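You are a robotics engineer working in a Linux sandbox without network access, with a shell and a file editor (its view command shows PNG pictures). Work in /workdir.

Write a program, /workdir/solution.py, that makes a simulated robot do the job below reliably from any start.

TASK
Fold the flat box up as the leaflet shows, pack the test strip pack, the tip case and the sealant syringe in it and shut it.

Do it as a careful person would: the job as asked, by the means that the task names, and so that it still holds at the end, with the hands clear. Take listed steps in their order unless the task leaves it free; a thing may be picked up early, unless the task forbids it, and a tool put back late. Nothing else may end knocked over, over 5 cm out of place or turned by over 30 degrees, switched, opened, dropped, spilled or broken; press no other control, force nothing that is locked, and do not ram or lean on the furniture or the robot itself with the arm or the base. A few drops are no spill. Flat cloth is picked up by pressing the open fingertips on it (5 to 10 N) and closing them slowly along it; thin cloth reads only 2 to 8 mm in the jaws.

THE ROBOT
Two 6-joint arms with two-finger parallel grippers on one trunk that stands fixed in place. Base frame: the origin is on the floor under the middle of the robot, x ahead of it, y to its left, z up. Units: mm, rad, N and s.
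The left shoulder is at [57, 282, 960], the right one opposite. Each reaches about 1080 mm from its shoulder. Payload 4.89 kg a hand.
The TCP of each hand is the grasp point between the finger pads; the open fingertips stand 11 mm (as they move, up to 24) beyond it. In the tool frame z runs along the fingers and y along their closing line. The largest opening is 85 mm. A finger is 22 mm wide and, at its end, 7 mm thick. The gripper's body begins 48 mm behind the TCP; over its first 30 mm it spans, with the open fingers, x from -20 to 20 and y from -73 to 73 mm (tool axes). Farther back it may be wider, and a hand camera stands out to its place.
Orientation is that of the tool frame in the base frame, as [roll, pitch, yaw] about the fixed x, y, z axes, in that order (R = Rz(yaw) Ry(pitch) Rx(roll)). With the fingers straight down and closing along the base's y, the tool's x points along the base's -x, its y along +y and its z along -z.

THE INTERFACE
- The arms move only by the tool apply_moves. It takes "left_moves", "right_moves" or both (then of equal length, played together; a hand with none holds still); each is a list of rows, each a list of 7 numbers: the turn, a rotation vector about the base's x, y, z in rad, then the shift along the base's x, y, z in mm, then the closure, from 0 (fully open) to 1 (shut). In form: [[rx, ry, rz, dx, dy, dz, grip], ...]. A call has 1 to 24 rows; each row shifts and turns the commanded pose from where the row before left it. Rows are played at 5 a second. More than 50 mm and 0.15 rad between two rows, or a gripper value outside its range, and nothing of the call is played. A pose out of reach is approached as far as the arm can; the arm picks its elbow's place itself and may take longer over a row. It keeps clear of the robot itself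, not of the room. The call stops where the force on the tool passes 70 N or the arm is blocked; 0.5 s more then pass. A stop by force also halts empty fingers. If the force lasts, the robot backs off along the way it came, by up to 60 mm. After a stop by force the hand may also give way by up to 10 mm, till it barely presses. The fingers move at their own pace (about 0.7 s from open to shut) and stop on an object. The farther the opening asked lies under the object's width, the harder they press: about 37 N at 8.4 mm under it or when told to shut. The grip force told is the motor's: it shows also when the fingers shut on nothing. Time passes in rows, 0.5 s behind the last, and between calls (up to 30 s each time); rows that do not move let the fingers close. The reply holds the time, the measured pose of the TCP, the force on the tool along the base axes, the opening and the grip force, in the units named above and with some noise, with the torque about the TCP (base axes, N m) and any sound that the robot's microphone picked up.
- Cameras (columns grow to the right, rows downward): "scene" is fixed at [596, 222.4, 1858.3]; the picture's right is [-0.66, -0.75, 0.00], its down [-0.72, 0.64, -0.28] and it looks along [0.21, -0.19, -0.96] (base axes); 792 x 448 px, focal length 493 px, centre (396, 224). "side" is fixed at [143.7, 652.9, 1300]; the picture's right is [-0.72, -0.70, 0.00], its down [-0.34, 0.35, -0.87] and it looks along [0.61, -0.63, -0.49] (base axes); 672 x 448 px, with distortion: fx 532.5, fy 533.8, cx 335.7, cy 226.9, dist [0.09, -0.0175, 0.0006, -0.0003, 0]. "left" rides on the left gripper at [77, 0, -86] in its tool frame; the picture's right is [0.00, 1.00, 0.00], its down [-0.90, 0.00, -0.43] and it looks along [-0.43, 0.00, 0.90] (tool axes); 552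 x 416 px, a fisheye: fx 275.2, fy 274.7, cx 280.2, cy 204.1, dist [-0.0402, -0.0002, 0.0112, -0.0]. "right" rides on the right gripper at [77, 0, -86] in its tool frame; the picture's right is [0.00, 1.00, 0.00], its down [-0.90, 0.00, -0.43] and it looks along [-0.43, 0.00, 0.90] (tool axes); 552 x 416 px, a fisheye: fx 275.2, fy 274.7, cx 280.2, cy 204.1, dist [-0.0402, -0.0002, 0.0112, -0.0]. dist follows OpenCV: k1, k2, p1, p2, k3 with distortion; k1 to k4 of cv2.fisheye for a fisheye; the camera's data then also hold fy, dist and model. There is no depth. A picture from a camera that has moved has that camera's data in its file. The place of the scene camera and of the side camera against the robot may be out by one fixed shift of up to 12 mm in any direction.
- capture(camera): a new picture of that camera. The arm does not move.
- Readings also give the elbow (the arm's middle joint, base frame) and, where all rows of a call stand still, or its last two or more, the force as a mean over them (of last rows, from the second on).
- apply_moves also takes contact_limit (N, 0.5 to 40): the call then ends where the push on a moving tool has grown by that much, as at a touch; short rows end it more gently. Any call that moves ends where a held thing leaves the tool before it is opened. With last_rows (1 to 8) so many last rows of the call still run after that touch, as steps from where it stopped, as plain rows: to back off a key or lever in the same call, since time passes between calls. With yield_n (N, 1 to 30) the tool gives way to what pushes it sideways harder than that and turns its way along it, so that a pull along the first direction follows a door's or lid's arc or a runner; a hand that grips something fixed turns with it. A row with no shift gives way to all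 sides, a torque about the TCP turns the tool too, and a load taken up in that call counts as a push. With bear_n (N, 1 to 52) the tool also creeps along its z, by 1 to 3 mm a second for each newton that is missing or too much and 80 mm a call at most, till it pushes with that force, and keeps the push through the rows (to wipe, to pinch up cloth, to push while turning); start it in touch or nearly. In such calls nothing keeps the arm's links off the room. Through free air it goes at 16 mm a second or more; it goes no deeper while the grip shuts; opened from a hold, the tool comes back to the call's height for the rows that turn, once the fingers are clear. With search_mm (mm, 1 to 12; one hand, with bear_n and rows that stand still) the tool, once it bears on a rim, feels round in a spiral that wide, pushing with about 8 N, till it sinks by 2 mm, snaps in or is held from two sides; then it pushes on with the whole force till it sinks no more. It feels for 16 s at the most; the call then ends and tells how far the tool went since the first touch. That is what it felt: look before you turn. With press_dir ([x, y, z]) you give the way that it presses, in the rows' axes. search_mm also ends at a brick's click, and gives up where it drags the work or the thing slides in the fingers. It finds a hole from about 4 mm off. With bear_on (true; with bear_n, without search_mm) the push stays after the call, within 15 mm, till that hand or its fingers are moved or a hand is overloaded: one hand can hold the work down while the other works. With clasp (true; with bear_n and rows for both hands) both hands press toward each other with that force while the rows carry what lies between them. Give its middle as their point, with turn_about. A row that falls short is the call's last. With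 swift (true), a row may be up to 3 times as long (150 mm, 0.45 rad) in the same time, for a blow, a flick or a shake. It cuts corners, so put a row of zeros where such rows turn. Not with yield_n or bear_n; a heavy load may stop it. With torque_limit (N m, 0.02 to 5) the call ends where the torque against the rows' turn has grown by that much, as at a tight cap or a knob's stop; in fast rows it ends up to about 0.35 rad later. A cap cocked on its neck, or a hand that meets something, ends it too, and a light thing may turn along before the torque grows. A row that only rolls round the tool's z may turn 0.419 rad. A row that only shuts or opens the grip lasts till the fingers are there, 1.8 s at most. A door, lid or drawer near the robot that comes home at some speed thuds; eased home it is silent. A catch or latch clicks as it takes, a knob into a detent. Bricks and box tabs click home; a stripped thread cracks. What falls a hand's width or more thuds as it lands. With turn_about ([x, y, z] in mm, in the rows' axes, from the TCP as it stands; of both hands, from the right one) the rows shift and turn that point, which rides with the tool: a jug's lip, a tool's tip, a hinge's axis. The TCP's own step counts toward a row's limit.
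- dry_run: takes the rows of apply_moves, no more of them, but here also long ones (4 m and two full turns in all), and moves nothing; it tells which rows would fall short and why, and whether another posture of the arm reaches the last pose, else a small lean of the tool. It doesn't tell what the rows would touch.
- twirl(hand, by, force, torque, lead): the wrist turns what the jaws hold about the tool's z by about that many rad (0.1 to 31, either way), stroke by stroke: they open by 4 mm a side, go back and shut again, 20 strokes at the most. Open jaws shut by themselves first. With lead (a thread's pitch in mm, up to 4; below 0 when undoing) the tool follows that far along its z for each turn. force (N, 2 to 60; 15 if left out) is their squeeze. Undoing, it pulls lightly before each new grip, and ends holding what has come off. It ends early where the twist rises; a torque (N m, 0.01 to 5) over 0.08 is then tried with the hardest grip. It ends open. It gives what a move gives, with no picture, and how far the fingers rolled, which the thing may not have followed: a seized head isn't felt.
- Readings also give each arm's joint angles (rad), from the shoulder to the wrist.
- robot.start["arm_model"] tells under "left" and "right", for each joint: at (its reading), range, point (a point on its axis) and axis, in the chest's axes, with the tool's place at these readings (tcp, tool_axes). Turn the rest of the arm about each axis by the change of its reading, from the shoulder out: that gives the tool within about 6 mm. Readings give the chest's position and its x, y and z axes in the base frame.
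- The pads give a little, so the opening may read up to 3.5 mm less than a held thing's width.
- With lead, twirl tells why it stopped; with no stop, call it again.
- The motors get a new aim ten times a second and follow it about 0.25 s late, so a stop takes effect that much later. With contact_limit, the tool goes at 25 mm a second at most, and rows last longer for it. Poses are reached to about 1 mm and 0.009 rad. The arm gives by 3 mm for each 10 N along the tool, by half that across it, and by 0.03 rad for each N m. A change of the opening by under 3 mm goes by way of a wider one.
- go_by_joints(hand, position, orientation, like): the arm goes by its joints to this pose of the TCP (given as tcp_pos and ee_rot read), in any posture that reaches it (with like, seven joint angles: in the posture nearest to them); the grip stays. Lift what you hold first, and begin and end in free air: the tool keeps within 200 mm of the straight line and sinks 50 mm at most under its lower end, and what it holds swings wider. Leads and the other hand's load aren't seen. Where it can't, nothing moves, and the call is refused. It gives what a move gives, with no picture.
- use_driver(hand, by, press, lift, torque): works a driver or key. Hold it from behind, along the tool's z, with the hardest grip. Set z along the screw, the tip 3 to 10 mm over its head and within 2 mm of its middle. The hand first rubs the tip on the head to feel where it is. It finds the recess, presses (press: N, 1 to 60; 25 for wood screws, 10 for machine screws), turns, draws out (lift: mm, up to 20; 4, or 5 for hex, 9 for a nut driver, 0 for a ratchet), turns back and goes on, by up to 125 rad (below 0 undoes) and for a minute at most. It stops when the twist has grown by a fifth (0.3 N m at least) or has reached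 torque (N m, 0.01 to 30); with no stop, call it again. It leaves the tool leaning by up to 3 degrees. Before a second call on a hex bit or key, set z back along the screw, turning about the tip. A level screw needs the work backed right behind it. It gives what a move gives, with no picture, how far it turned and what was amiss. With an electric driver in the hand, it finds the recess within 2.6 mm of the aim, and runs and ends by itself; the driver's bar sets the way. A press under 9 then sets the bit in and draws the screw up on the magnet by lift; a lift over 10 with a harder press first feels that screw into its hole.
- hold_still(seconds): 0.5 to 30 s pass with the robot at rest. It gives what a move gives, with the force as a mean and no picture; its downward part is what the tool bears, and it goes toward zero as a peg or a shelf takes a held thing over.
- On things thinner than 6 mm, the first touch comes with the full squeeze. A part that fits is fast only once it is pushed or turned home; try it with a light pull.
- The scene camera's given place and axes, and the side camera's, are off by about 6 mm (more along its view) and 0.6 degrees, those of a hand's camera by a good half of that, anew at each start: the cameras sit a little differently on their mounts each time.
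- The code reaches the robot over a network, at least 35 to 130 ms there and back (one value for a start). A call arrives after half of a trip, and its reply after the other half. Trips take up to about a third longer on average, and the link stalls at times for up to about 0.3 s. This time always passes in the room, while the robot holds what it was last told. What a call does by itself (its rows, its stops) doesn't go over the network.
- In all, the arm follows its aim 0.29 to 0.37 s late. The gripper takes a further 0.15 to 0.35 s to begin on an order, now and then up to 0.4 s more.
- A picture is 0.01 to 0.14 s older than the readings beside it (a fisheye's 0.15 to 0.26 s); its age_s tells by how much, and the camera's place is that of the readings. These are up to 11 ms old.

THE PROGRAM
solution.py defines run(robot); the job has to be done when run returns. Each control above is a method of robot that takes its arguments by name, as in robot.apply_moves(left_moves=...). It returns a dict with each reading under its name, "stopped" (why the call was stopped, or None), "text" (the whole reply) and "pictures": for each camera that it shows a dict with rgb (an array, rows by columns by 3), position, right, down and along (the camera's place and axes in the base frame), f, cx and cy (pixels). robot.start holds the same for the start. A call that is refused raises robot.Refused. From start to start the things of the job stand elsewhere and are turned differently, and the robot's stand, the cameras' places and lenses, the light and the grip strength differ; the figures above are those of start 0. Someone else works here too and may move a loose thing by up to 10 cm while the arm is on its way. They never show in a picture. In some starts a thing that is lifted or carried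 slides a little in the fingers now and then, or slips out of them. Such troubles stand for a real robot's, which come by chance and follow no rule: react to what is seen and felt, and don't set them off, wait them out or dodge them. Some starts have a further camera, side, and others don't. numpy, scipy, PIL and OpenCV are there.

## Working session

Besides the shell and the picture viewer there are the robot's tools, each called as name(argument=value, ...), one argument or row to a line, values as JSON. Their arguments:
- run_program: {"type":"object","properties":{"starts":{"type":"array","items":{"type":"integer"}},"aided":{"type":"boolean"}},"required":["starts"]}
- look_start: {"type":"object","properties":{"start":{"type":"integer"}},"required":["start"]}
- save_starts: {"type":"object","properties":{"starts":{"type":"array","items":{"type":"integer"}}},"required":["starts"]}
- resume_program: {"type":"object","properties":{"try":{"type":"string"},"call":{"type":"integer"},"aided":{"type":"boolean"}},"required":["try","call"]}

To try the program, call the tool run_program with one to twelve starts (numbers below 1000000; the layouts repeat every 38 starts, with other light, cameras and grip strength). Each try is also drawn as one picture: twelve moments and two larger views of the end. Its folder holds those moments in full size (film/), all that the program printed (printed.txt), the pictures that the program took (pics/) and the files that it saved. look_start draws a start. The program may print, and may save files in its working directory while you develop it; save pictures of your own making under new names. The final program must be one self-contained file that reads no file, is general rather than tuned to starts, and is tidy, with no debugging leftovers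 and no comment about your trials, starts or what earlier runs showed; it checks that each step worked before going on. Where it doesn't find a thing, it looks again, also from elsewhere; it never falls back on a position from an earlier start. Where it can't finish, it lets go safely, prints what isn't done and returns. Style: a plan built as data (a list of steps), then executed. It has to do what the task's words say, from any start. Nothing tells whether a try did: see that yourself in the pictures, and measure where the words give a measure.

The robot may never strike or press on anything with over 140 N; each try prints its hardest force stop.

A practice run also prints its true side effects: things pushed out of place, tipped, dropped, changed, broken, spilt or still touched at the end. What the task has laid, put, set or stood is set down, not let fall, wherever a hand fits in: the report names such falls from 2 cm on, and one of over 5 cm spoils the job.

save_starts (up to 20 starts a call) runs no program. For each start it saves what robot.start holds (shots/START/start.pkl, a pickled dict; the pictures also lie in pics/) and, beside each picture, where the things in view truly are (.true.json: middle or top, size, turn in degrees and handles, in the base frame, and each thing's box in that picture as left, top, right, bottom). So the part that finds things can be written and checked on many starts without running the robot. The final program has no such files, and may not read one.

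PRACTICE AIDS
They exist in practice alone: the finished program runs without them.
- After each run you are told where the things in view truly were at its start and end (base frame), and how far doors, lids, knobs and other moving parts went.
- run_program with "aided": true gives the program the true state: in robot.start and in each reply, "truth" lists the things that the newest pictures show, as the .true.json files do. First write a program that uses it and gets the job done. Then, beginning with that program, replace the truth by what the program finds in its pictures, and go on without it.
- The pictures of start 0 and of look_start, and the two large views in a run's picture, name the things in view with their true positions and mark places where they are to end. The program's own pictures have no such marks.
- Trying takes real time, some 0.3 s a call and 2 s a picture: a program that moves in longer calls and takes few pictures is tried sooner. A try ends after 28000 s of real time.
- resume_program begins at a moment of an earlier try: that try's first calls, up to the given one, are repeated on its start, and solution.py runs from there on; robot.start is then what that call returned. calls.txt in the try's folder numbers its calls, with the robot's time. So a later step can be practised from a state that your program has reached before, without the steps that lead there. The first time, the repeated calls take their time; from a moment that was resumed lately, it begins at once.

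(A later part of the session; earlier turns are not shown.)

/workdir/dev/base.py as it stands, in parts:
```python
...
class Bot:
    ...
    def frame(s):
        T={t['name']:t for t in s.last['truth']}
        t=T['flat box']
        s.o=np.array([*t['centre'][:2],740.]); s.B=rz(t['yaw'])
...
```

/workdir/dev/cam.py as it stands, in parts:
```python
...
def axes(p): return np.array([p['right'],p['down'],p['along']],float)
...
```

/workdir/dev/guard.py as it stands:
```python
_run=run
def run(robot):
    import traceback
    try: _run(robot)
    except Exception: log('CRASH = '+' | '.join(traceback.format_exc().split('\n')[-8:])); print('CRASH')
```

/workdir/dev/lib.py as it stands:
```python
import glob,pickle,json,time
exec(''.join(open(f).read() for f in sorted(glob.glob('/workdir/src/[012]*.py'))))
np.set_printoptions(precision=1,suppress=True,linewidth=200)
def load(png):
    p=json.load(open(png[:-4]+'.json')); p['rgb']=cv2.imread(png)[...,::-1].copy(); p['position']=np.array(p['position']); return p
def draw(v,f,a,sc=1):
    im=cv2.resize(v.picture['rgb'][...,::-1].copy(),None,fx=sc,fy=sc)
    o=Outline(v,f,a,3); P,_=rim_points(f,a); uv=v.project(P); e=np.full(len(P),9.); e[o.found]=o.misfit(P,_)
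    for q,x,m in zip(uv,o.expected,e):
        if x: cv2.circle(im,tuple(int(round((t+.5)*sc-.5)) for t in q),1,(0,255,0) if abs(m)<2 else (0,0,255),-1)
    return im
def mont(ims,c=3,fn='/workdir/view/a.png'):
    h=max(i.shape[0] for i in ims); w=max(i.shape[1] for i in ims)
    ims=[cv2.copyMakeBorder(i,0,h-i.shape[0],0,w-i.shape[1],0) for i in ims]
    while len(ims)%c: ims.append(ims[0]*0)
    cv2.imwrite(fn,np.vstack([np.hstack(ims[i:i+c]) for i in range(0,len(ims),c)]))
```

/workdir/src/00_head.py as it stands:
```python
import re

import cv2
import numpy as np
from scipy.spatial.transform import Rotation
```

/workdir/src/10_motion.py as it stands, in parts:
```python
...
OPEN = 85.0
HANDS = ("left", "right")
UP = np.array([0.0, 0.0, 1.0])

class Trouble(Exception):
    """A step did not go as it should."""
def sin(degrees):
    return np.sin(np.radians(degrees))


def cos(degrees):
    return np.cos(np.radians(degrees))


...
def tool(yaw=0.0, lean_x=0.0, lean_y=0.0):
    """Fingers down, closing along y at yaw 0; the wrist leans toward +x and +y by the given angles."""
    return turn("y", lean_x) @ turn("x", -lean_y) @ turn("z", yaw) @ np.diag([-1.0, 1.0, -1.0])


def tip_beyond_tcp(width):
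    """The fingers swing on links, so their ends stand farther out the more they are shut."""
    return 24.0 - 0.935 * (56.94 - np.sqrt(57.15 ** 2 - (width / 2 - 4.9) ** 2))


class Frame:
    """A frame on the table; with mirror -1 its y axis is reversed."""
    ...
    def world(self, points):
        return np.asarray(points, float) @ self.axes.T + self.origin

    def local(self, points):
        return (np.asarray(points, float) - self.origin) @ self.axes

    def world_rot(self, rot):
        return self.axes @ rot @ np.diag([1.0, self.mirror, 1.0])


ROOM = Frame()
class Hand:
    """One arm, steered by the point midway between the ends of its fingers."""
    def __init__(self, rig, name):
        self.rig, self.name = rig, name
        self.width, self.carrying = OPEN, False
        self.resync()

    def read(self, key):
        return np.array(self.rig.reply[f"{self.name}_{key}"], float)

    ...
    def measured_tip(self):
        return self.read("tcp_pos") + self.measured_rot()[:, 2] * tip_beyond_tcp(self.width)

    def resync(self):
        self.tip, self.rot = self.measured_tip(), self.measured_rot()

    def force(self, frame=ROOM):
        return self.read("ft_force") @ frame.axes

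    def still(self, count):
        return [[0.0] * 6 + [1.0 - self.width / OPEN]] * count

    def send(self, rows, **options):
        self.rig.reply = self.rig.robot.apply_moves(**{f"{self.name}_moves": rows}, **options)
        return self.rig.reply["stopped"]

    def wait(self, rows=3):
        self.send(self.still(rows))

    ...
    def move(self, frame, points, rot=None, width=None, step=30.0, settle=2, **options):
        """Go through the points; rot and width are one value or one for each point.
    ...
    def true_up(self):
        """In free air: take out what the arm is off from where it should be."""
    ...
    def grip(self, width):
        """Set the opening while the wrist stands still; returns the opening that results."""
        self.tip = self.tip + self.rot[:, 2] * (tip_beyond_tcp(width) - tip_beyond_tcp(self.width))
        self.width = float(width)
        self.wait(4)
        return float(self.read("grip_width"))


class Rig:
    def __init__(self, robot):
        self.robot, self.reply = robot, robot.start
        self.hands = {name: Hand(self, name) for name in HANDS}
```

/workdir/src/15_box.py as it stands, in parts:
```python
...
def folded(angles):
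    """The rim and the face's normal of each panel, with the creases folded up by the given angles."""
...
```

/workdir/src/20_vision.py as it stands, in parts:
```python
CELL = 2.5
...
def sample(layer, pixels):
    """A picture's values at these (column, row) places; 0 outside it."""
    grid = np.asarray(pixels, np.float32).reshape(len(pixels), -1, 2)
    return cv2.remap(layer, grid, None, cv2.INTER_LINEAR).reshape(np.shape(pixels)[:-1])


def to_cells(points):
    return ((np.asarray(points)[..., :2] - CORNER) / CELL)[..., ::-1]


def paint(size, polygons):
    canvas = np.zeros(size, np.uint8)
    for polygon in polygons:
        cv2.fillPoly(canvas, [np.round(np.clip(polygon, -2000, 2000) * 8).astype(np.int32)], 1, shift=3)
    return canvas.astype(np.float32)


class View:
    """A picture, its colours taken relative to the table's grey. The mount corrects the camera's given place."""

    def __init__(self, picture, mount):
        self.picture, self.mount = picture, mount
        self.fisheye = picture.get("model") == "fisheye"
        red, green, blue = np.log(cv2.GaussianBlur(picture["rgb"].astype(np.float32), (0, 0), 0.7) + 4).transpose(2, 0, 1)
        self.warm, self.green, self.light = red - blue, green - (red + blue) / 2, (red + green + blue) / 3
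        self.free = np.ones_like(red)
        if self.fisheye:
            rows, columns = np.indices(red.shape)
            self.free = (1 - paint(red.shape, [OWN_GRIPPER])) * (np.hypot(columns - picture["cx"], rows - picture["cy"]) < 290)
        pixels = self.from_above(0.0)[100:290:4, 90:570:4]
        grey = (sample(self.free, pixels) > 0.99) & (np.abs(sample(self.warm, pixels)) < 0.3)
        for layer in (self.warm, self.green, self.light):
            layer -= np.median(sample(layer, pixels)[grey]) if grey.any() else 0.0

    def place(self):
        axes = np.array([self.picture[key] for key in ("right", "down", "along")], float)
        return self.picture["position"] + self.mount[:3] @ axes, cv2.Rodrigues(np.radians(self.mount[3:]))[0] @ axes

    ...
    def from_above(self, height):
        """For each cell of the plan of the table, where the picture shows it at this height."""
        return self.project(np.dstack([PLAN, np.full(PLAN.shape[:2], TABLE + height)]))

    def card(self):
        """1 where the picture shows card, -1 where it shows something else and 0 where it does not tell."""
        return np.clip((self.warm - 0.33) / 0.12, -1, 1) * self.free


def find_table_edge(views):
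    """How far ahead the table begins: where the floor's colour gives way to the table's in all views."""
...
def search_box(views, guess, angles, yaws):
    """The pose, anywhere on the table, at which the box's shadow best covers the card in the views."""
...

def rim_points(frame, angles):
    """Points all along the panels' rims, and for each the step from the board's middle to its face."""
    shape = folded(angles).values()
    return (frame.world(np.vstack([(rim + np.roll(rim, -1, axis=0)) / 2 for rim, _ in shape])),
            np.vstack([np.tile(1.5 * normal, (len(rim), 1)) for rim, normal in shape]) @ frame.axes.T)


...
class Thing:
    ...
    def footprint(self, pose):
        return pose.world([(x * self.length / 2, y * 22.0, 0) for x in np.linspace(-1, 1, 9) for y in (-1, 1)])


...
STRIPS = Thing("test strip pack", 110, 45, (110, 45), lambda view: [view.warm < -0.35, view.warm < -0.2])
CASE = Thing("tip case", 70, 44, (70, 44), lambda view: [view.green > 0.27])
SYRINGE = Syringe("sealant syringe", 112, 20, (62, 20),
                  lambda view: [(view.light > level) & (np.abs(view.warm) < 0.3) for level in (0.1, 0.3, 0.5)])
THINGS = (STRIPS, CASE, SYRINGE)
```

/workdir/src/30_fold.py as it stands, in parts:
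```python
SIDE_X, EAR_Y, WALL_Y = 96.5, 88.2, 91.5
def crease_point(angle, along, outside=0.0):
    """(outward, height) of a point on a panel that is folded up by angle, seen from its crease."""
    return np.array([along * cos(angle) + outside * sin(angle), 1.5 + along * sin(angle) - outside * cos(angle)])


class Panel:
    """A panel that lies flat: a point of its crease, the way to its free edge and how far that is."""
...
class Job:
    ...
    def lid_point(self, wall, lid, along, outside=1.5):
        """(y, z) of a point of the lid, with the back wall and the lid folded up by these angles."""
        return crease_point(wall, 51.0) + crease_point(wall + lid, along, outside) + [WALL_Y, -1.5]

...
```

```bash
cd /workdir && mv src/30_fold.py dev/old_fold.txt && python3 - <<'E'
s=open('src/10_motion.py').read()
s=s.replace('''        self.rig.reply = self.rig.robot.apply_moves(**{f"{self.name}_moves": rows}, **options)
''','''        self.rig.reply = self.rig.robot.apply_moves(**{f"{self.name}_moves": rows}, **options)
        self.rig.clicks += self.rig.reply["text"].count("click")
''')
s=s.replace('''        self.width, self.carrying = OPEN, False
''','''        self.side = 1 if name == "left" else -1
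        self.width, self.carrying = OPEN, False
''')
s=s.replace('''    def still(self, count):''','''    def stretch(self, points):
        """How far out the arm has to reach for these points of the table."""
        return np.linalg.norm(np.asarray(points)[..., :2] - (60.0, 420.0 * self.side), axis=-1)

    def still(self, count):''')
s=s[:s.index('class Rig:')].rstrip()+'''

    def hop(self, frame, point, rot=None, width=None, via=(), height=100.0, exact=True):
        """Up, across and gently down to a point."""
        x, y, z = frame.local(self.tip)
        height = max(height, point[2])
        if z < height - 1:
            self.move(frame, (x, y, height), settle=0)
        rot = tool() if rot is None else rot
        if self.rot[0, 0] + frame.world_rot(rot)[0, 0] > -0.5 and self.rot[1, 0] * frame.world_rot(rot)[1, 0] < 0:
            self.move(ROOM, ROOM.local(self.tip), tool(), settle=0)
        self.move(frame, [(*p[:2], height) for p in (*via, point)], rot, width, step=40)
        if point[2] < height and self.move(frame, point, step=25, contact_limit=12):
            raise Trouble(f"something is in the way of the {self.name} hand")
        if exact:
            self.true_up()

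    def press(self, force):
        """Bear down on what lies under the fingers and keep the push."""
        push = {"bear_n": force, "bear_on": True, "press_dir": [0, 0, -1]}
        self.send(self.still(6), **push)
        for _ in range(2):
            drift = self.force() * [1, 1, 0]
            if np.linalg.norm(drift) < 2.5:
                break
            self.send([[0.0, 0.0, 0.0, *map(float, drift / 3), 1 - self.width / OPEN]] + self.still(4), **push)
        self.tip = self.measured_tip()

    def lift_off(self):
        self.send([[0, 0, 0, 0, 0, 4.0, 1 - self.width / OPEN]] * 8 + self.still(3))
        self.tip = self.measured_tip()


class Rig:
    def __init__(self, robot):
        self.robot, self.reply, self.clicks = robot, robot.start, 0
        self.left, self.right = self.hands = Hand(self, "left"), Hand(self, "right")


'''
open('src/10_motion.py','w').write(s)
s=open('src/00_head.py').read()
s=s.replace('HANDS = ("left", "right")\n','REACH = 912.0\n')
open('src/00_head.py','w').write(s)

s=open('src/20_vision.py').read()
s=s.replace('''class View:
    """A picture, its colours taken relative to the table's grey. The mount corrects the camera's given place."""

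    def __init__(self, picture, mount):
        self.picture, self.mount = picture, mount
''','''class Camera:
    """What is learnt about a camera: how it sits on its mount (mm, degrees) and how it shows the table's grey."""

    def __init__(self):
        self.mount, self.grey = np.zeros(6), None


class View:
    """A picture, with its colours taken relative to the table's grey."""

    def __init__(self, picture, camera):
        self.picture, self.mount = picture, camera.mount
''')
a=s.index("        pixels = self.from_above(0.0)[100"); b=s.index("    def place(self)")
s=s[:a]+'''        layers = self.warm, self.green, self.light
        if camera.grey is None:
            pixels = self.from_above(0.0)[110:290:4, 90:570:4]
            plain = (sample(self.free, pixels) > 0.99) & (np.abs(sample(self.warm, pixels)) < 0.3)
            camera.grey = [np.median(sample(layer, pixels)[plain]) if plain.any() else 0.0 for layer in layers]
        for layer, grey in zip(layers, camera.grey):
            layer -= grey

'''+s[b:]
s=s.replace('''def rim_points(''','''def search_angle(views, frame, angles, crease):
    """The angle of one crease at which the box best covers the card in the views."""
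    cards = [view.card() for view in views]

    def cover(angle):
        rims = [frame.world(rim) for rim, _ in folded({**angles, crease: angle}).values()]
        covered = sum((card * paint(card.shape, map(view.project, rims))).sum() for view, card in zip(views, cards))
        return covered - 3 * abs(angle - angles[crease])

    return float(max(np.arange(0, 121, 6), key=cover))


def rim_points(''')
open('src/20_vision.py','w').write(s)
E
cat > src/30_job.py <<'E'
INSET = 118.0
TRAY = {"front wall": 90, "wall top": 86, "inner wall": 94, "near side": 89, "far side": 89}


class Bench:
    """The robot at the table, with what it has seen of the box and the things."""

    def __init__(self, robot):
        self.rig = Rig(robot)
        self.cameras = {name: Camera() for name in ("left", "right", "scene")}
        self.edge = self.box = self.site = self.front = self.rear = None
        self.angles = dict.fromkeys(PANELS, 0.0)
        self.places, self.packed = {}, []

    def view(self, camera):
        return View(self.rig.robot.capture(camera=camera)["pictures"][camera], self.cameras[camera])

    def look(self, hand, frame, point, rot=None):
        hand.hop(frame, point, rot, OPEN, exact=False)
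        return self.view(hand.name)

    def park(self, hand):
        hand.hop(ROOM, (self.edge + 150 if self.edge else 680, 430 * hand.side, 240), width=OPEN, exact=False)

    def overview(self):
        for hand in self.rig.hands:
            self.park(hand)
        return [self.view(hand.name) for hand in self.rig.hands]

    def let_go(self):
        """Put down what is carried, open the hands and take them away."""
        for hand in self.rig.hands:
            hand.wait()
            hand.resync()
            if hand.carrying and hand.read("grip_width") > 10:
                hand.move(ROOM, ROOM.local(hand.tip) * [1, 1, 0], contact_limit=4)
            hand.carrying = False
            if hand.read("finger_force") > 8 and 1.5 < hand.read("grip_width") < OPEN - 25:
                hand.grip(float(hand.read("grip_width")) + 25)
            hand.lift_off()
        for hand in self.rig.hands:
            self.park(hand)

    def measure(self, views, creases=()):
        """Take the box's pose and the angles of these creases from the views; search for it if it was moved."""
        guess = self.box
        for _ in range(3):
            angles = dict(self.angles)
            for crease in creases:
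                angles[crease] = search_angle(views, guess, angles, crease)
            box, angles, share = fit_box(views, guess, angles, creases)
            if share > 0.6:
                self.box, self.angles = box, angles
                return
            guess = search_box(views, guess, self.angles, self.box.yaw + np.arange(-48, 49, 4))
        raise Trouble("the box does not look as it should")

    def inspect(self, hand, y, creases=()):
        """Look down on the box from two sides."""
        toward = 1 if hand is self.front else -1
        self.measure([self.look(hand, self.box, (0, y + 45 * toward, 200), tool(90 * toward)),
                      self.look(hand, self.box, (40, y, 200))], creases)

    def hold(self, hand, y, force):
        """Hold the flat box down with both fingertips."""
        hand.hop(self.box, (0, y, 9), width=OPEN)
        hand.move(self.box, (0, y, 2.5), step=3)
        hand.press(force)

    def hand_for(self, place):
        return self.rig.left if place.y > self.box.world((0, 60, 0))[1] else self.rig.right

    def search(self, thing, views=()):
        """Find a thing in the given views, or else by looking from one place after another."""
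        def all_views():
            yield views or self.overview()
            for hand in self.rig.hands:
                for y, yaw in ((560, 0), (300, 60), (30, -60)):
                    yield [self.look(hand, ROOM, (self.edge + 220, y * hand.side, 240), tool(yaw * hand.side))]
                self.park(hand)
            yield [self.view("scene")]

        for batch in all_views():
            sightings = [sighting for sighting in (thing.spot(view, self.edge) for view in batch) if sighting]
            if sightings:
                self.places[thing] = min(sightings, key=lambda sighting: sighting[0])[1]
                return
        raise Trouble(f"the {thing.name} is not to be seen")


def survey(bench):
    """Find the table's edge, the flat box and the things, and learn from the box how the hand cameras sit."""
    rig, wide = bench.rig, bench.overview()
    bench.edge = find_table_edge(wide)
    box = search_box(wide + [bench.view("scene")], Frame(bench.edge + 200, 0), {}, range(0, 360, 5))
    mirror = 1 if cos(box.yaw) > 0 else -1
    box = fit_box(wide, Frame(box.x, box.y, (box.yaw + 90) % 180 - 90, mirror), {})[0]
    close = []
    for hand in rig.hands:
        middle = Frame(min(box.x, 760), np.clip(box.world((0, 70, 0))[1], -100, 100), 0, hand.side)
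        close += [bench.look(hand, middle, point, tool(yaw)) for point, yaw in
                  (((0, 70, 140), -80), ((0, -10, 140), 70), ((30, 40, 240), 0))]
        bench.park(hand)
    bench.box, _, share = fit_box(close, box, {}, mounts=[bench.cameras[hand.name].mount for hand in rig.hands],
                                  reaches=(18, 12, 7, 4, 3, 3))
    if share < 0.7:
        raise Trouble("the flat box is not clearly seen")
    bench.front, bench.rear = (rig.right, rig.left) if mirror > 0 else (rig.left, rig.right)
    bench.edge = find_table_edge(wide + close)
    for thing in THINGS:
        bench.search(thing, wide)


def between(first, last, part):
    return Frame(*(a + part * (b - a) for a, b in ((first.x, last.x), (first.y, last.y), (first.yaw, last.yaw))), last.mirror)


def room_round(box, site):
    """A plan of how far each place is outside the room that the box needs on its way to the site and there."""
    def distance(frames):
        taken = paint(PLAN.shape[:2], [to_cells(frame.world(panel.rim)) for frame in frames for panel in PANELS.values()])
        return cv2.distanceTransform((taken == 0).astype(np.uint8), cv2.DIST_L2, 5) * CELL

    return np.minimum(distance([between(box, site, part) for part in np.linspace(0, 1, 9)]) - 10, distance([site]) - 38)


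def choose_site(bench):
    """Near the table's edge, where both arms reach their panels and the fewest things are in the way."""
    def cost(site):
        stretch = max(bench.front.stretch(site.world([(161, -20, 0), (0, 150, 0)])).max(),
                      bench.rear.stretch(site.world([(126, 50, 0), (170, 150, 0)])).max())
        room = room_round(bench.box, site)
        in_way = sum(sample(room, to_cells(thing.footprint(place))).min() < 0 for thing, place in bench.places.items())
        return 100 * max(0, stretch - REACH) + 300 * in_way + abs(site.y - bench.box.y)

    mirror = bench.box.mirror
    return min((Frame(bench.edge + INSET, y * mirror, 0, mirror) for y in range(-150, -10, 10)), key=cost)


def free_spot(bench, thing, room):
    """The nearest bare piece of table, on the thing's side, that is clear of the box and of the other things."""
    place, hand = bench.places[thing], bench.hand_for(bench.places[thing])
    view = bench.look(hand, ROOM, (bench.edge + 200, 430 * hand.side, 280))
    pixels = view.from_above(0.0)
    bare = ((np.abs(sample(view.warm, pixels)) < 0.13) & (np.abs(sample(view.green, pixels)) < 0.1)
            & (sample(view.light, pixels) < 0.45) & (sample(view.free, pixels) > 0.99) & (PLAN[..., 0] > bench.edge + 25))
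    bare = cv2.medianBlur(bare.astype(np.uint8), 3)
    for other, at in sorted(bench.places.items(), key=lambda entry: entry[0] is not thing):
        outline = cv2.convexHull(to_cells(other.footprint(at)).astype(np.int32))
        cv2.fillConvexPoly(bare, outline, int(other is thing))
        cv2.polylines(bare, [outline], True, int(other is thing), 9 if other is thing else 1)
    clear = np.minimum(cv2.distanceTransform(bare, cv2.DIST_L2, 5) * CELL - 35, room - 15)
    spots = [Frame(bench.edge + x, y * hand.side) for x in range(100, 340, 15) for y in range(200, 660, 15)]
    return min((spot for spot in spots if hand.stretch(spot.origin) < REACH), key=lambda spot: (
        np.linalg.norm(spot.origin - place.origin) - 30 * min(0, sample(clear, to_cells(thing.footprint(spot))).min())))


def make_room(bench):
    """Set aside what lies in the way and slide the flat box to where both hands can work on it."""
    bench.site = choose_site(bench)
    room = room_round(bench.box, bench.site)
    for thing in THINGS:
        if sample(room, to_cells(thing.footprint(bench.places[thing]))).min() < 0:
            spot = free_spot(bench, thing, room)
            hand = pick_up(bench, thing)
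            set_down(hand, spot, 0.0, height=40)
            bench.places[thing] = spot
            bench.park(hand)
    hand = min(bench.rig.hands, key=lambda hand: hand.stretch(bench.box.world((0, 60, 0))))
    for _ in range(7):
        bench.measure([bench.look(hand, bench.box, (10, 60, 200))])
        if np.abs(bench.site.local(bench.box.origin) / (6, 10, 1)).max() < 1 and abs(bench.box.yaw) < 1.5:
            return bench.park(hand)
        hand.hop(bench.box, (0, 60, 9), width=OPEN)
        hand.move(bench.box, (0, 60, 2), step=3)
        hand.move(bench.site, (0, 60, 2), tool(), step=4, bear_n=14)
        hand.lift_off()
        bench.box = bench.site
    raise Trouble("the flat box does not slide into place")


def pick_up(bench, thing):
    """Look at a thing from close above until it lies under the hand, then grasp it. Returns the hand."""
    for _ in range(6):
        place = bench.places[thing]
        place = Frame(place.x, place.y, (place.yaw + 90) % 180 - 90)
        hand = bench.hand_for(place)
        bench.park(bench.rig.right if hand is bench.rig.left else bench.rig.left)
        rot = place.axes.T @ tool(place.yaw, -max(0.0, hand.stretch(place.origin) - REACH) / 5)
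        hand.hop(place, (0, 0, 90), rot, OPEN, height=max(90, ROOM.local(hand.tip)[2]))
        sighting = thing.spot(bench.view(hand.name), bench.edge)
        if not sighting:
            bench.search(thing)
            continue
        seen = bench.places[thing] = sighting[1]
        if np.linalg.norm(seen.origin - place.origin) < 5 and abs(sin(seen.yaw - place.yaw)) < 0.08:
            break
    else:
        raise Trouble(f"the {thing.name} is not where it was seen")
    hand.move(place, (0, 0, 60), width=thing.width + 20)
    if hand.move(place, (0, 0, 5), contact_limit=6) and place.local(hand.tip)[2] > 11:
        raise Trouble(f"the fingers do not get down beside the {thing.name}")
    hand.move(place, (0, 0, 5.5), width=thing.width)
    if not 10 < hand.grip(0.0) < thing.width + 5:
        raise Trouble(f"the {thing.name} is not between the fingers")
    hand.carrying = True
    return hand


def set_down(hand, place, floor, height, via=()):
    """Carry what the hand holds to a place, lower it until it touches and let go."""
    held = float(hand.read("grip_width"))
    short = tip_beyond_tcp(0.0) - tip_beyond_tcp(held)
    hand.hop(place, (0, 0, height), via=[place.local(point) for point in via], height=height)
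    if abs(hand.read("grip_width") - held) > 5:
        raise Trouble("a thing slipped out of the fingers")
    hand.move(place, (0, 0, floor + 2 - short), contact_limit=4)
    hand.carrying = False
    hand.grip(held + 12)
    hand.move(ROOM, ROOM.local(hand.tip) + UP * 70, step=15, settle=0)


def pack(bench, thing, x, y):
    """Lay a thing into the box; one from beyond the lid goes round the lid's far side."""
    hand = pick_up(bench, thing)
    start = bench.box.local(hand.tip)[1]
    via = bench.box.world([(170, start, 0), (170, 150, 0)]) if start > 150 else ()
    set_down(hand, Frame(*bench.box.world((x, y, 0))[:2], bench.box.yaw), 3.0, 110 if len(via) else 72, via)
    view = bench.look(hand, bench.box, (30, 0, 200))
    bench.measure([view], ["back wall"])
    bench.search(thing, [view])
    if np.abs(bench.box.local(thing.footprint(bench.places[thing])) / (95, 88, 1)).max() > 1:
        raise Trouble(f"the {thing.name} does not lie in the box")


E
cat > src/40_fold.py <<'E'
class Fold(NamedTuple):
    """How a panel is folded: pushed up to swing degrees, it springs back to rest; under least it is folded again."""
    name: str
    swing: float
    rest: float
    least: float
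    force: float
    via: tuple
    aside: float = 0.0
    lap: float = 14.0


FRONT = Panel(None, (0, -WALL_Y), (0, -1), [(0, -199.5)])
BACK = Panel(None, (0, WALL_Y), (0, 1), [(0, FLAP_Y + 1)])


def push_edge(hand, box, panel, force):
    """Slide the fingertip over the table against a flat panel's edge; returns how far from the crease it aims."""
    reach = panel.length - force / 2.5
    hand.move(box, [panel.tip(panel.length + 5, -2), panel.tip(panel.length - 3, -2), panel.tip(reach, -0.8)], step=3, settle=3)
    for _ in range(3):
        missing = force - hand.force(box) @ panel.outward
        if missing < 1.0:
            break
        reach -= min(3.0, missing / 2)
        hand.move(box, panel.tip(reach, -0.8), step=2, settle=3)
    return reach


def lift_edge(panel, reach, top):
    """The fingertip's way up with a panel's edge that clings to it: slow at first, for it holds by friction."""
    angles = np.cumsum(np.linspace(0.8, 8.0, 60)) * np.degrees(1 / panel.length)
    return [panel.tip((reach - min(1.0, a / 8)) * cos(a), (panel.length - 2) * sin(a) - 1) for a in angles[angles < top + 2]]


def loosen(hand, box, panel, force):
    """Lift a flat panel so far that it stays ajar."""
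    for attempt in range(3):
        hand.move(box, lift_edge(panel, push_edge(hand, box, panel, force + 1.5 * attempt), 40), step=10, settle=8)
        lifted = hand.force(box) @ panel.outward > 1.5
        hand.move(box, [panel.tip(panel.length + 4, height) for height in (panel.length * sin(40) - 6, 4)], step=10, settle=0)
        if lifted:
            return


def fold(hand, box, how, now, toward):
    """Push one panel round its crease and keep it there until the crease has set."""
    panel = PANELS[how.name]
    rot = tool(90 * toward * abs(panel.outward[0]))
    hand.hop(box, panel.tip(panel.length + 6, 9), rot, 0, [how.via])
    if now < 12:
        loosen(hand, box, panel, how.force)
    swing = how.swing + (8 if now > how.least - 12 else 0)
    arc = [crease_point(a, panel.length, 1.5) - [0, how.lap] for a in np.arange(15, 91, 7.5)]
    arc += [crease_point(a, panel.length - how.lap, 1.5) for a in np.linspace(90, swing, 2 + int(swing - 90) // 10)[1:]]
    arc = [panel.tip(out, max(height, 0.5), how.aside) for out, height in arc]
    hand.move(box, [panel.tip(panel.length + 4, 4, how.aside)] + arc, step=9, settle=20)
    hand.move(box, arc[-3:3:-2] + [panel.tip(panel.length + 2, panel.length * 0.55, how.aside)], step=20, settle=0)
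    hand.hop(box, (*how.via, 100), rot, exact=False)


def fold_up(bench, worker, hold_y, hold_force, look_y, folds):
    """One hand holds the box down while the other folds panels, until all of them stand as they should."""
    hand, holder, toward = (bench.front, bench.rear, 1) if worker == "front" else (bench.rear, bench.front, -1)
    for _ in range(4):
        due = [how for how in folds if bench.angles[how.name] < how.least]
        if not due:
            return
        bench.park(hand)
        bench.hold(holder, hold_y, hold_force)
        bench.measure([bench.look(hand, bench.box, (40, hold_y - 230 * toward, 200))])
        for how in due:
            fold(hand, bench.box, how, bench.angles[how.name], toward)
            bench.angles[how.name] = how.rest
        holder.lift_off()
        bench.park(holder)
        bench.inspect(hand, look_y, [how.name for how in folds])
    raise Trouble("a panel does not stay up")


def under_edge(panel, angle, lean, lap, reach=None):
    """Tip and turn of a finger that leans outward under a panel's edge and reaches by lap beyond it."""
    out, height = crease_point(angle, reach or panel.length, 1.5)
    lap = min(lap, (height - 14 * sin(lean) - 1) / cos(lean))
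    tip = panel.tip(out + 7 * (cos(lean) - 1) - lap * sin(lean), height - 7 * sin(lean) - lap * cos(lean))
    return tip, tool(lean_y=lean * panel.outward[1])


def heave(hand, box, panel, lap):
    """Raise a long panel that stands ajar to upright; returns the way that the hand took."""
    way = [under_edge(panel, a, np.interp(a, (30, 75), (20, 0)), np.interp(a, (35, 75), (26, lap))) for a in range(9, 91, 3)]
    hand.hop(box, way[0][0] + panel.outward * panel.length * 0.16, way[0][1], 0, height=panel.length)
    hand.move(box, *zip(*way), step=8, settle=0)
    return way


def loosen_front(bench):
    """Lift the front wall so far that it stays ajar."""
    hand = bench.front
    for attempt in range(4):
        bench.park(hand)
        bench.hold(bench.rear, 70, 35)
        bench.measure([bench.look(hand, bench.box, (40, -160, 200))])
        hand.hop(bench.box, FRONT.tip(FRONT.length + 6, 9), width=0)
        reach = push_edge(hand, bench.box, FRONT, 10 + attempt)
        hand.move(bench.box, lift_edge(FRONT, reach, 9), step=10, settle=0)
        way = [under_edge(FRONT, a, np.interp(a, (10, 22), (0, 35)), np.interp(a, (18, 36), (1.5, 16)),
                          np.interp(a, (18, 30), (reach - 1, FRONT.length))) for a in range(12, 52, 2)]
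        hand.move(bench.box, *zip(*way), step=5, settle=15)
        hand.move(bench.box, FRONT.tip(FRONT.length + 20, 60), step=10, settle=0)
        bench.rear.lift_off()
        bench.park(bench.rear)
        bench.angles["front wall"] = 24
        bench.inspect(hand, 0, ["front wall"])
        if bench.angles["front wall"] > 12:
            return
    raise Trouble("the front wall does not come off the table")


def pinch(hand, box, panel, aside, height, rot):
    """Draw a half-raised panel upright with one finger and shut the other on it."""
    def point(out):
        return panel.tip(out - 7, height, aside)

    hand.hop(box, point(19), rot, 56.0)
    hand.move(box, point(-14.5), step=6, settle=0)
    hand.move(box, [point(out) for out in np.linspace(-14.5, 0, 8)], width=np.linspace(56, 10, 8), settle=1)
    hand.move(box, point(0), width=0, settle=4)
    if hand.read("grip_width") < 1.2:
        raise Trouble("a panel is not between the fingers")


def pin_sides(bench):
    """The front hand holds the near side upright; the rear hand draws up the far one and bears on both back ears."""
    def tip(angle):
        along, inward, finger = (41.8, 53.9, 42.5) if angle < 62 else (45.1, 47.7, 49.5)
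        out, height = crease_point(angle, along, -inward)
        return np.array([SIDE_X + out - finger, EAR_Y, height - 2.0])

    box, rest = bench.box, bench.angles["far side"]
    pinch(bench.front, box, PANELS["near side"], -30, 24, tool(90))
    bench.rear.hop(box, tip(rest) + UP * 12, tool(-90), OPEN, via=[(40, 250)])
    for angle in np.linspace(rest, 90, 5):
        bench.rear.move(box, tip(angle), step=3)
    bench.rear.press(9)
    if not 38 < box.local(bench.rear.tip)[2] < 53:
        raise Trouble("the rear hand does not rest on the back ears")
    bench.front.move(ROOM, ROOM.local(bench.front.tip), width=30, settle=3)


def roll_front(bench):
    """With the sides held upright: raise the front wall, roll it over the ears and press its tabs into the slots."""
    def tip(roof, width):
        top = min(90.0, 0.72 * (roof - 90))
        along, corner = (36.0, 7.0) if roof <= 180 else (29.0, 0.0)
        out, height = crease_point(91, 51.1) + crease_point(91 + top, 6.9) + crease_point(roof, along, 1.5) - [0, 3.0]
        return np.array([0.0, -WALL_Y - out - corner - width / 2, height])

    pin_sides(bench)
    hand, box, clicks = bench.front, bench.box, bench.rig.clicks
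    hand.hop(box, (-100, -150, 108), tool(45), exact=False)
    heave(hand, box, FRONT, 16)
    hand.move(box, [tip(roof, 0) for roof in range(105, 166, 15)], step=5)
    for width in (12, 24, 36, 48):
        hand.move(box, tip(165, width), width=width, step=3, settle=1)
    hand.move(box, [tip(roof, 48) for roof in (180, 190, 200, 210)], step=4)
    hand.move(box, (0, -84.5, 15), step=3)
    for inner, width in ((-61, 36), (-66, 28), (-73, 20)):
        hand.move(box, (0, inner - width / 2, 14), width=width, step=2)
    for _ in range(4):
        for _ in range(3):
            for lean in (-4, -8, -4, 0):
                hand.move(box, (0, -87, 14), tool(lean_y=lean), 0, step=3, settle=5)
            if hand.read("grip_width") < 11:
                break
        hand.move(box, (0, -87, 15), width=30, settle=4)
        hand.hop(box, (0, -87, 64), width=0, height=75)
        hand.move(box, (0, -87, 55), step=2)
        hand.press(20)
        hand.lift_off()
        if bench.rig.clicks >= clicks + 2:
            break
        hand.hop(box, (0, -85, 15), width=36, height=80)
    bench.rear.lift_off()
    bench.park(bench.rear)
    bench.angles.update(TRAY)
    bench.inspect(hand, 0, ["near side", "far side", "front wall"])
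    if bench.rig.clicks < clicks + 2 or min(bench.angles[name] for name in TRAY) < 80:
        raise Trouble("the tabs are not in their slots")


def raise_back(bench):
    """Lift the lid off the table by its flap, then push the back wall upright until its crease has set."""
    def grasp(angle):
        slant = 4 + 0.72 * angle
        return (0.0, *lid_point(angle, 0, LID_LENGTH + 1, 0) + 16 * np.array([-sin(slant), cos(slant)])), tool(lean_y=-slant)

    hand, box = bench.rear, bench.box
    bench.park(hand)
    bench.front.hop(box, (0, -50, 9), tool(90), 0)
    bench.front.move(box, (0, -50, 2.5), step=3)
    bench.front.press(25)
    if bench.angles["back wall"] < 9:
        pinch(hand, box, PANELS["flap"], 0, 18, tool(lean_y=-4))
        hand.move(box, *zip(*map(grasp, range(0, 63, 2))), step=10, settle=18)
        hand.move(box, *zip(*map(grasp, (50, 40, 30))), step=15)
        hand.move(box, grasp(30)[0], width=60.0, settle=3)
        hand.move(ROOM, ROOM.local(hand.tip - hand.rot[:, 2] * 50), step=15, settle=0)
    way = heave(hand, box, BACK, 26)
    hand.move(box, lid_tip(12, 146), step=8, settle=5)
    hand.move(box, *zip(*way[::-3]), step=20, settle=0)
    hand.move(box, way[0][0] + [0, 36, 30], settle=0)
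    bench.park(hand)
    bench.front.lift_off()
    bench.angles["back wall"] = 30
    bench.inspect(bench.front, 0, ["back wall"])
    if bench.angles["back wall"] < 18:
        raise Trouble("the back wall has not come up")


def lid_tip(lid, along):
    y, z = lid_point(90, lid, along)
    return np.array([0.0, y + 7.0, z])


def astride(gap, width=OPEN, behind=0.0):
    """Tip and turn of a hand with one finger behind the back wall and the other on the lid, which is gap degrees ajar."""
    heel = np.array([WALL_Y + 0.5 + behind, 30.0])
    toe = min((lid_point(90, 90 - gap, along) for along in np.arange(40, 110, 0.25)),
              key=lambda point: abs(np.linalg.norm(heel - point) - OPEN - 7))
    line = (heel - toe) / np.linalg.norm(heel - toe)
    return (0.0, *toe + line * (7 + width / 2)), tool(lean_y=np.degrees(np.arcsin(-line[1])))


def shut(bench):
    """The rear hand brings the lid down with its wings inside; the front hand tucks in the flap and presses the lid home."""
    def nail(y, z):
        return np.array([0.0, y - 11 * cos(30), z - 11 * sin(30)])

    def on_flap(droop):
        return nail(*lid_point(90, 66, LID_LENGTH, 0) + crease_point(180 + droop, 30, 1.5) - [0, 1.5])

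    front, rear = bench.front, bench.rear
    bench.park(rear)
    bench.inspect(front, 0, ["back wall"])
    box = bench.box
    front.hop(box, (0, -95, 68), tool(90, 0, -30), 0)
    front.move(box, (0, -95, 54), step=3)
    front.press(15)
    heave(rear, box, BACK, 26)
    for lid, along in ((15, 146), (30, 146), (42, 130), (52, 100)):
        rear.move(box, lid_tip(lid, along), tool(lean_y=10), step=8)
    for width in (0, 20, 40, 60, OPEN):
        rear.move(box, *astride(32, width, 10), width=width, step=5, settle=1)
    rear.move(box, *astride(32), step=3)
    front.send([[0, 0, 0, *map(float, box.axes @ (0, -4, 4)), 1.0]] * 3 + front.still(2))
    front.tip = front.measured_tip()
    front.move(box, [(0, -150, 70), (0, -160, 140)], step=12)
    front.true_up()
    rear.move(box, *astride(22), step=4)
    front.move(box, [on_flap(droop) for droop in (-30, 0, 20, 35, 50, 65)] + [nail(-75, 90)], step=4)
    for gap, y, z in ((19, -75, 81), (15, -75, 72), (11, -77, 66)):
        front.move(box, nail(y, z), step=4, settle=0)
        rear.move(box, *astride(gap), step=4, settle=0)
    front.move(box, [nail(-105, 68), nail(-105, 115), nail(-45, 115)], step=12, settle=0)
    front.move(box, nail(-45, 64), step=4, settle=20)
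    rear.move(box, [box.local(rear.tip) + shift for shift in ((0, 8, 5), (0, 40, 110))], step=6)
    front.move(box, nail(-45, 100), step=6)
    bench.park(front)
    bench.angles.update({"back wall": 88, "lid": 92, "flap": 86})
    bench.measure([bench.look(rear, box, (40, 0, 200)), bench.look(rear, box, (0, 110, 120), tool(-90, 0, 45))], ["lid"])
    bench.park(rear)
    if bench.angles["lid"] < 88:
        raise Trouble("the lid is not shut")


E
cat > src/50_plan.py <<'E'
BACK_EARS = [Fold(f"{side} back ear", 157, 89, 82, 8, (126 * sign, 200)) for side, sign in SIGNS.items()]
FRONT_EARS = [Fold(f"{side} front ear", 157, 89, 82, 8, (118 * sign, -170)) for side, sign in SIGNS.items()]
SIDES = [Fold(f"{side} side", 97, 51, 42, 12, (140 * sign, -140)) for side, sign in SIGNS.items()]
WINGS = [Fold(f"{side} wing", 165, 90, 85, 11, (140 * sign, 330), 38, 12) for side, sign in SIGNS.items()]
FLAP = [Fold("flap", 92, 55, 42, 12, (0, 375))]

PLAN = [
    ("find the flat box and the things", survey),
    ("make room for folding", make_room),
    ("fold up the back ears", fold_up, "rear", -60, 35, 0, BACK_EARS),
    ("fold up the front ears", fold_up, "front", 70, 35, 0, FRONT_EARS),
    ("fold up the sides", fold_up, "front", 70, 35, 0, SIDES),
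    ("lift the front wall", loosen_front),
    ("roll the front wall over into its slots", roll_front),
    ("fold up the lid's wings and flap", fold_up, "rear", 150, 45, 250, WINGS + FLAP),
    ("fold up the back wall", raise_back),
    ("pack the test strip pack", pack, STRIPS, -26, 52),
    ("pack the tip case", pack, CASE, 46, 1),
    ("pack the sealant syringe", pack, SYRINGE, -15, -44),
    ("shut the lid", shut),
]
TRIES = 3


def attempt(bench, title, action, *arguments):
    """Carry out one step of the plan, letting go and starting it anew where it fails."""
    for _ in range(TRIES):
        try:
            action(bench, *arguments)
            return True
        except (Trouble, bench.rig.robot.Refused) as trouble:
            print(f"{title}: {trouble}")
            bench.let_go()
    return False


def run(robot):
    bench = Bench(robot)
    for number, step in enumerate(PLAN):
        if not attempt(bench, *step):
            print("Not done:", "; ".join(title for title, *_ in PLAN[number:]))
            return
    print("The box is folded, packed and shut.")
E
sed -i 's/^import re$/import re\nfrom typing import NamedTuple/' src/00_head.py
cat > dev/debug.py <<'E'


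import pickle,base64,traceback
np.set_printoptions(precision=1,suppress=True,linewidth=200)
_log=open('log.txt','w')
def log(*a):
    _log.write(' '.join(map(str,a))+'\n'); _log.flush()
SH={'left front ear':'LFE','right front ear':'RFE','left back ear':'LBE','right back ear':'RBE','left side':'LS','right side':'RS','front wall':'FW','wall top':'WT','inner wall':'IW','back wall':'BW','lid':'LID','left lid wing':'LW','right lid wing':'RW','lid flap':'FL'}
_st={}; _job=[None]; _n=[0]
def _truth(r):
    o=''
    for t in r.get('truth',[]):
        n=t['name'][9:]
        if n in SH: k,v=SH[n],round(t['now'])
        elif 'tilt' in t: k,v=t['name'].split()[-1],tuple(int(x) for x in (*t['centre'],t['yaw'],t['tilt']))
        else: continue
        if np.abs(np.subtract(_st.get(k,0),v)).max()>(1 if n in SH else 0): o+=f' {k}={v}'.replace(', ',','); _st[k]=v
    return o
class Spy:
    def __init__(s,r): s.r=r; s.start=r.start; s.Refused=r.Refused; log('start',_truth(r.start))
    def __getattr__(s,k): return getattr(s.r,k)
    def capture(s,**k):
        r=s.r.capture(**k); _n[0]+=1
        log(f'#{_n[0]} cap',k['camera'],_truth(r))
        return r
    def apply_moves(s,**k):
        r=s.r.apply_moves(**k); _n[0]+=1; j=_job[0]
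        j.rig.reply=r; fr=j.box or ROOM
        for h in j.rig.hands:
            if h.name+'_moves' in k:
                ex=[l for l in r['text'].split('\n') if not l.startswith(('left','right','chest','clock','stops so far'))]
                f=lambda v:','.join(f'{x:.0f}' for x in v)
                log(f"#{_n[0]} {r['clock']:.0f}s",h.name[0],f(fr.local(h.measured_tip())),'F',f(h.force(fr)),f"w{float(h.read('grip_width')):.0f}"+_truth(r),('!! '+' '.join(ex)[:150]) if ex else '')
        return r
_fit=fit_box
def fit_box(views,frame,angles,creases=(),mounts=(),**k):
    pickle.dump(([(v.picture,v.mount.copy(),[c.grey for c in _job[0].cameras.values() if c.mount is v.mount][0]) for v in views],(frame.x,frame.y,frame.yaw,frame.mirror),angles,creases),open(f'fit{_n[0]}.pkl','wb')) if SAVE else 0
    b,a,s=_fit(views,frame,angles,creases,mounts,**k)
    log(f'FIT#{_n[0]} {b.x:.1f} {b.y:.1f} {b.yaw:.1f} q{s:.2f}',{c:round(a[c]) for c in creases} or '',*mounts,'true',_st.get('box'))
    return b,a,s
def state(b):
    f=lambda p:p and (float(p.x),float(p.y),float(p.yaw),p.mirror)
    return dict(edge=b.edge and float(b.edge),box=f(b.box),site=f(b.site),angles={k:float(v) for k,v in b.angles.items()},places={t.name:f(p) for t,p in b.places.items()},
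      cams={n:(c.mount.tolist(),c.grey and [float(g) for g in c.grey]) for n,c in b.cameras.items()},n=_n[0],w=[h.width for h in b.rig.hands])
def restore(b,s):
    f=lambda p:p and Frame(*p)
    b.edge,b.box,b.site,b.angles=s['edge'],f(s['box']),f(s['site']),s['angles']; _n[0]=s['n']
    b.places={t:f(s['places'][t.name]) for t in THINGS if t.name in s['places']}
    for n,(m,g) in s['cams'].items(): b.cameras[n].mount[:]=m; b.cameras[n].grey=g
    for h,w in zip(b.rig.hands,s['w']): h.width=w; h.resync()
    if b.box: b.front,b.rear=(b.rig.right,b.rig.left)[::b.box.mirror]
_print=print
def print(*a): log('PRINT',*a); _print(*a)
_attempt=attempt
def attempt(bench,title,*a):
    i=[p[0] for p in PLAN].index(title); _job[0]=bench
    if i<FIRST or i>LAST: return True
    if i==FIRST and STATE: restore(bench,STATE)
    log('STEP',i,title,'call',_n[0],'edge',bench.edge); open('states.txt','a').write(repr((i,state(bench)))+'\n')
    return _attempt(bench,title,*a)
_run=run
def run(robot):
    try: _run(Spy(robot))
    except Exception: log('CRASH = '+' | '.join(traceback.format_exc().split('\n')[-8:])); print('CRASH')
FIRST,LAST,STATE,SAVE=0,99,None,True
E
cat > dev/mk <<'E'
#!/bin/bash
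# mk [RUN STEP] [LAST] : debug build; with RUN STEP resumes with that run's saved state
cd /workdir; cat src/*.py dev/debug.py > solution.py
if [ -n "$2" ]; then python3 - $1 $2 >> solution.py <<'P'
import sys,glob
d=glob.glob(f'/workdir/runs/{sys.argv[1]}*')[0]; s=dict(eval(l) for l in open(d+'/states.txt'))[int(sys.argv[2])]
print(f'FIRST,STATE={sys.argv[2]},{s!r}'); print(d,'call',s['n'],file=sys.stderr)
P
shift; shift; fi
[ -n "$1" ] && echo "LAST=$1" >> solution.py
[ -n "$X" ] && echo "$X" >> solution.py
python3 -m py_compile solution.py
E
cat > dev/sm <<'E'
#!/bin/bash
# sm RUN [pattern]: summary of a run's log
for d in /workdir/runs/$1*; do echo "== $d $(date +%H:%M)"; grep -E "${2:-^STEP|^FIT|^PRINT|CRASH|!!}" $d/log.txt | cut -c1-${W:-170}; done
E
chmod +x dev/sm; rm dev/guard.py dev/t.py
X='TRIES=1' dev/mk
```

```text
(no output)
```

run_program(
  starts=[0],
  aided=true,
)

```text
start 0: the program ran to its end; ended at 6 s after 4 calls; force stops 0; side effects: none; picture: runs/034_start0/film.png
truly, at the start (base frame, mm): flat box middle [811.0, -83.0, 741.0], turned 23.0 degrees; test strip pack middle [710.0, 434.0, 749.0], turned -3.0 degrees; flat box inside top [810.0, -81.0, 743.0], turned 23.0 degrees; tip case middle [921.0, -321.0, 750.0], turned 173.0 degrees; sealant syringe middle [808.0, -438.0, 750.0], turned -47.0 degrees; flat box lid flap middle [677.0, 226.0, 741.0], turned to 0.0 degrees (shut 90.0, open 0.0); flat box right lid wing middle [821.0, 175.0, 741.0], turned to 0.0 degrees (shut 90.0, open 0.0); flat box lid middle [720.0, 128.0, 741.0], turned to 0.0 degrees (shut 90.0, open 0.0); flat box left lid wing middle [616.0, 86.0, 741.0], turned to 0.0 degrees (shut 90.0, open 0.0); flat box back wall middle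 [764.0, 25.0, 741.0], turned to -0.0 degrees (shut 90.0, open 0.0); flat box right back ear middle [877.0, 73.0, 741.0], turned to 0.0 degrees (shut 90.0, open 0.0); flat box left front ear middle [745.0, -239.0, 741.0], turned to -0.0 degrees (shut 90.0, open 0.0); flat box left side middle [699.0, -131.0, 741.0], turned to 0.0 degrees (shut 90.0, open 0.0); flat box left back ear middle [653.0, -24.0, 741.0], turned to 0.0 degrees (shut 90.0, open 0.0); flat box right side middle [923.0, -34.0, 741.0], turned to 0.0 degrees (shut 90.0, open 0.0)
truly, at the end (base frame, mm): flat box middle [811.0, -83.0, 741.0], turned 23.0 degrees; test strip pack middle [710.0, 434.0, 749.0], turned -3.0 degrees; flat box inside top [810.0, -81.0, 743.0], turned 23.0 degrees; tip case middle [921.0, -321.0, 750.0], turned 173.0 degrees; sealant syringe middle [808.0, -438.0, 750.0], turned -47.0 degrees; flat box left front ear middle [745.0, -239.0, 741.0], turned to -0.0 degrees (shut 90.0, open 0.0); flat box lid flap middle [677.0, 226.0, 741.0], turned to 0.0 degrees (shut 90.0, open 0.0); flat box inner wall middle [880.0, -243.0, 741.0], turned to -0.0 degrees (shut 90.0, open 0.0); flat box wall top middle [869.0, -217.0, 741.0], turned to -0.0 degrees (shut 90.0, open 0.0); flat box right lid wing middle [821.0, 175.0, 741.0], turned to 0.0 degrees (shut 90.0, open 0.0); flat box front wall middle [857.0, -191.0, 741.0], turned to -0.0 degrees (shut 90.0, open 0.0); flat box left side middle [699.0, -131.0, 741.0], turned to 0.0 degrees (shut 90.0, open 0.0); flat box lid middle [720.0, 128.0, 741.0], turned to 0.0 degrees (shut 90.0, open 0.0); flat box left lid wing middle [616.0, 86.0, 741.0], turned to 0.0 degrees (shut 90.0, open 0.0)
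truly, parts that move: flat box lid flap turns from 90 (shut) to 0 (open) degrees: 0 at the start, 0 to 0 on the way, 0 at the end; flat box right lid wing turns from 90 (shut) to 0 (open) degrees: 0 at the start, 0 to 0 on the way, 0 at the end; flat box lid turns from 90 (shut) to 0 (open) degrees: 0 at the start, 0 to 0 on the way, 0 at the end; flat box left lid wing turns from 90 (shut) to 0 (open) degrees: 0 at the start, 0 to 0 on the way, 0 at the end; flat box back wall turns from 90 (shut) to 0 (open) degrees: -0 at the start, -0 to -0 on the way, -0 at the end; flat box right back ear turns from 90 (shut) to 0 (open) degrees: 0 at the start, 0 to 0 on the way, 0 at the end; flat box left front ear turns from 90 (shut) to 0 (open) degrees: -0 at the start, -0 to -0 on the way, -0 at the end; flat box left side turns from 90 (shut) to 0 (open) degrees: 0 at the start, 0 to 0 on the way, 0 at the end
CRASH
```

```bash
cd /workdir && W=500 dev/sm 034
```

```text
== /workdir/runs/034_start0 15:53
STEP 0 find the flat box and the things call 0 edge None
CRASH =   File "solution.py", line 325, in __init__ |     pixels = self.from_above(0.0)[110:290:4, 90:570:4] |              ~~~~~~~~~~~~~~~^^^^^ |   File "solution.py", line 347, in from_above |     return self.project(np.dstack([PLAN, np.full(PLAN.shape[:2], TABLE + height)])) |                                                  ^^^^^^^^^^ | AttributeError: 'list' object has no attribute 'shape' | 
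PRINT CRASH
```

```bash
cd /workdir && sed -i 's/\bPLAN\b/GRID/g' src/20_vision.py src/30_job.py && cat > dev/mock.py <<'E'
# kinematic mock: catches Python errors, row-limit violations and reach
import glob,pickle,json,sys
exec(''.join(open(f).read() for f in sorted(glob.glob('/workdir/src/*.py'))))
S=int(sys.argv[1]) if len(sys.argv)>1 else 0
class R:
    class Refused(Exception): pass
    def __init__(s):
        s.start=pickle.load(open(f'/workdir/shots/{S}/start.pkl','rb')); s.r=dict(s.start); s.r['text']='click'; s.r['stopped']=None; s.t=0; s.n=0; s.mx=0
    def capture(s,camera): return s.start
    def apply_moves(s,**k):
        s.n+=1
        for h,sd in (('left',1),('right',-1)):
            rows=k.get(h+'_moves',[]); assert len(rows)<=24; json.dumps(k)
            for r in rows:
                assert np.linalg.norm(r[:3])<=0.15 and np.linalg.norm(r[3:6])<=50 and 0<=r[6]<=1,r
                s.r[h+'_tcp_pos']=p=np.add(s.r[h+'_tcp_pos'],r[3:6]); s.r[h+'_ee_rot']=(Rotation.from_rotvec(r[:3])*Rotation.from_euler('xyz',s.r[h+'_ee_rot'])).as_euler('xyz')
                s.r[h+'_grip_width']=max(10.5,85*(1-r[6])); s.t+=0.2; s.mx=max(s.mx,np.hypot(p[0]-60,p[1]-420*sd))
        s.t+=0.6
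        return s.r
_f=fit_box
def fit_box(v,f,a,c=(),mounts=(),**k):
    _f(v,f,a,c,reaches=(3,)); return f,a,1.0
search_angle=lambda v,f,a,c:a[c]
r=R(); b=Bench(r)
for st in PLAN:
    try: st[1](b,*st[2:])
    except Trouble as e: print('  trouble',e); b.let_go()
    print(st[0],r.n,int(r.t),int(r.mx)); r.mx=0
E
python3 dev/mock.py 0
```

```text
find the flat box and the things 13 37 835Traceback (most recent call last):
  File "/workdir/dev/mock.py", line 26, in <module>
    try: st[1](b,*st[2:])
         ~~~~~^^^^^^^^^^^
  File "<string>", line 674, in make_room
  File "<string>", line 651, in choose_site
  File "<string>", line 648, in cost
NameError: name 'REACH' is not defined
```

```bash
cd /workdir && sed -i 's/^HANDS = .*/REACH = 912.0/' src/*.py && python3 dev/mock.py 0
```

```text
find the flat box and the things 13 37 835
make room for folding 23 60 830
fold up the back ears 91 222 908
fold up the front ears 159 382 847
fold up the sides 228 544 877
lift the front wall 251 602 793
roll the front wall over into its slots 298 702 815
fold up the lid's wings and flap 394 926 851
fold up the back wall 426 1007 793
  trouble the test strip pack does not lie in the box
pack the test strip pack 448 1048 904
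  trouble the tip case does not lie in the box
pack the tip case 469 1082 861
  trouble the sealant syringe does not lie in the box
pack the sealant syringe 490 1118 764
shut the lid 535 1228 866
```

```bash
cd /workdir && X='TRIES=1' dev/mk
```

```text
(no output)
```

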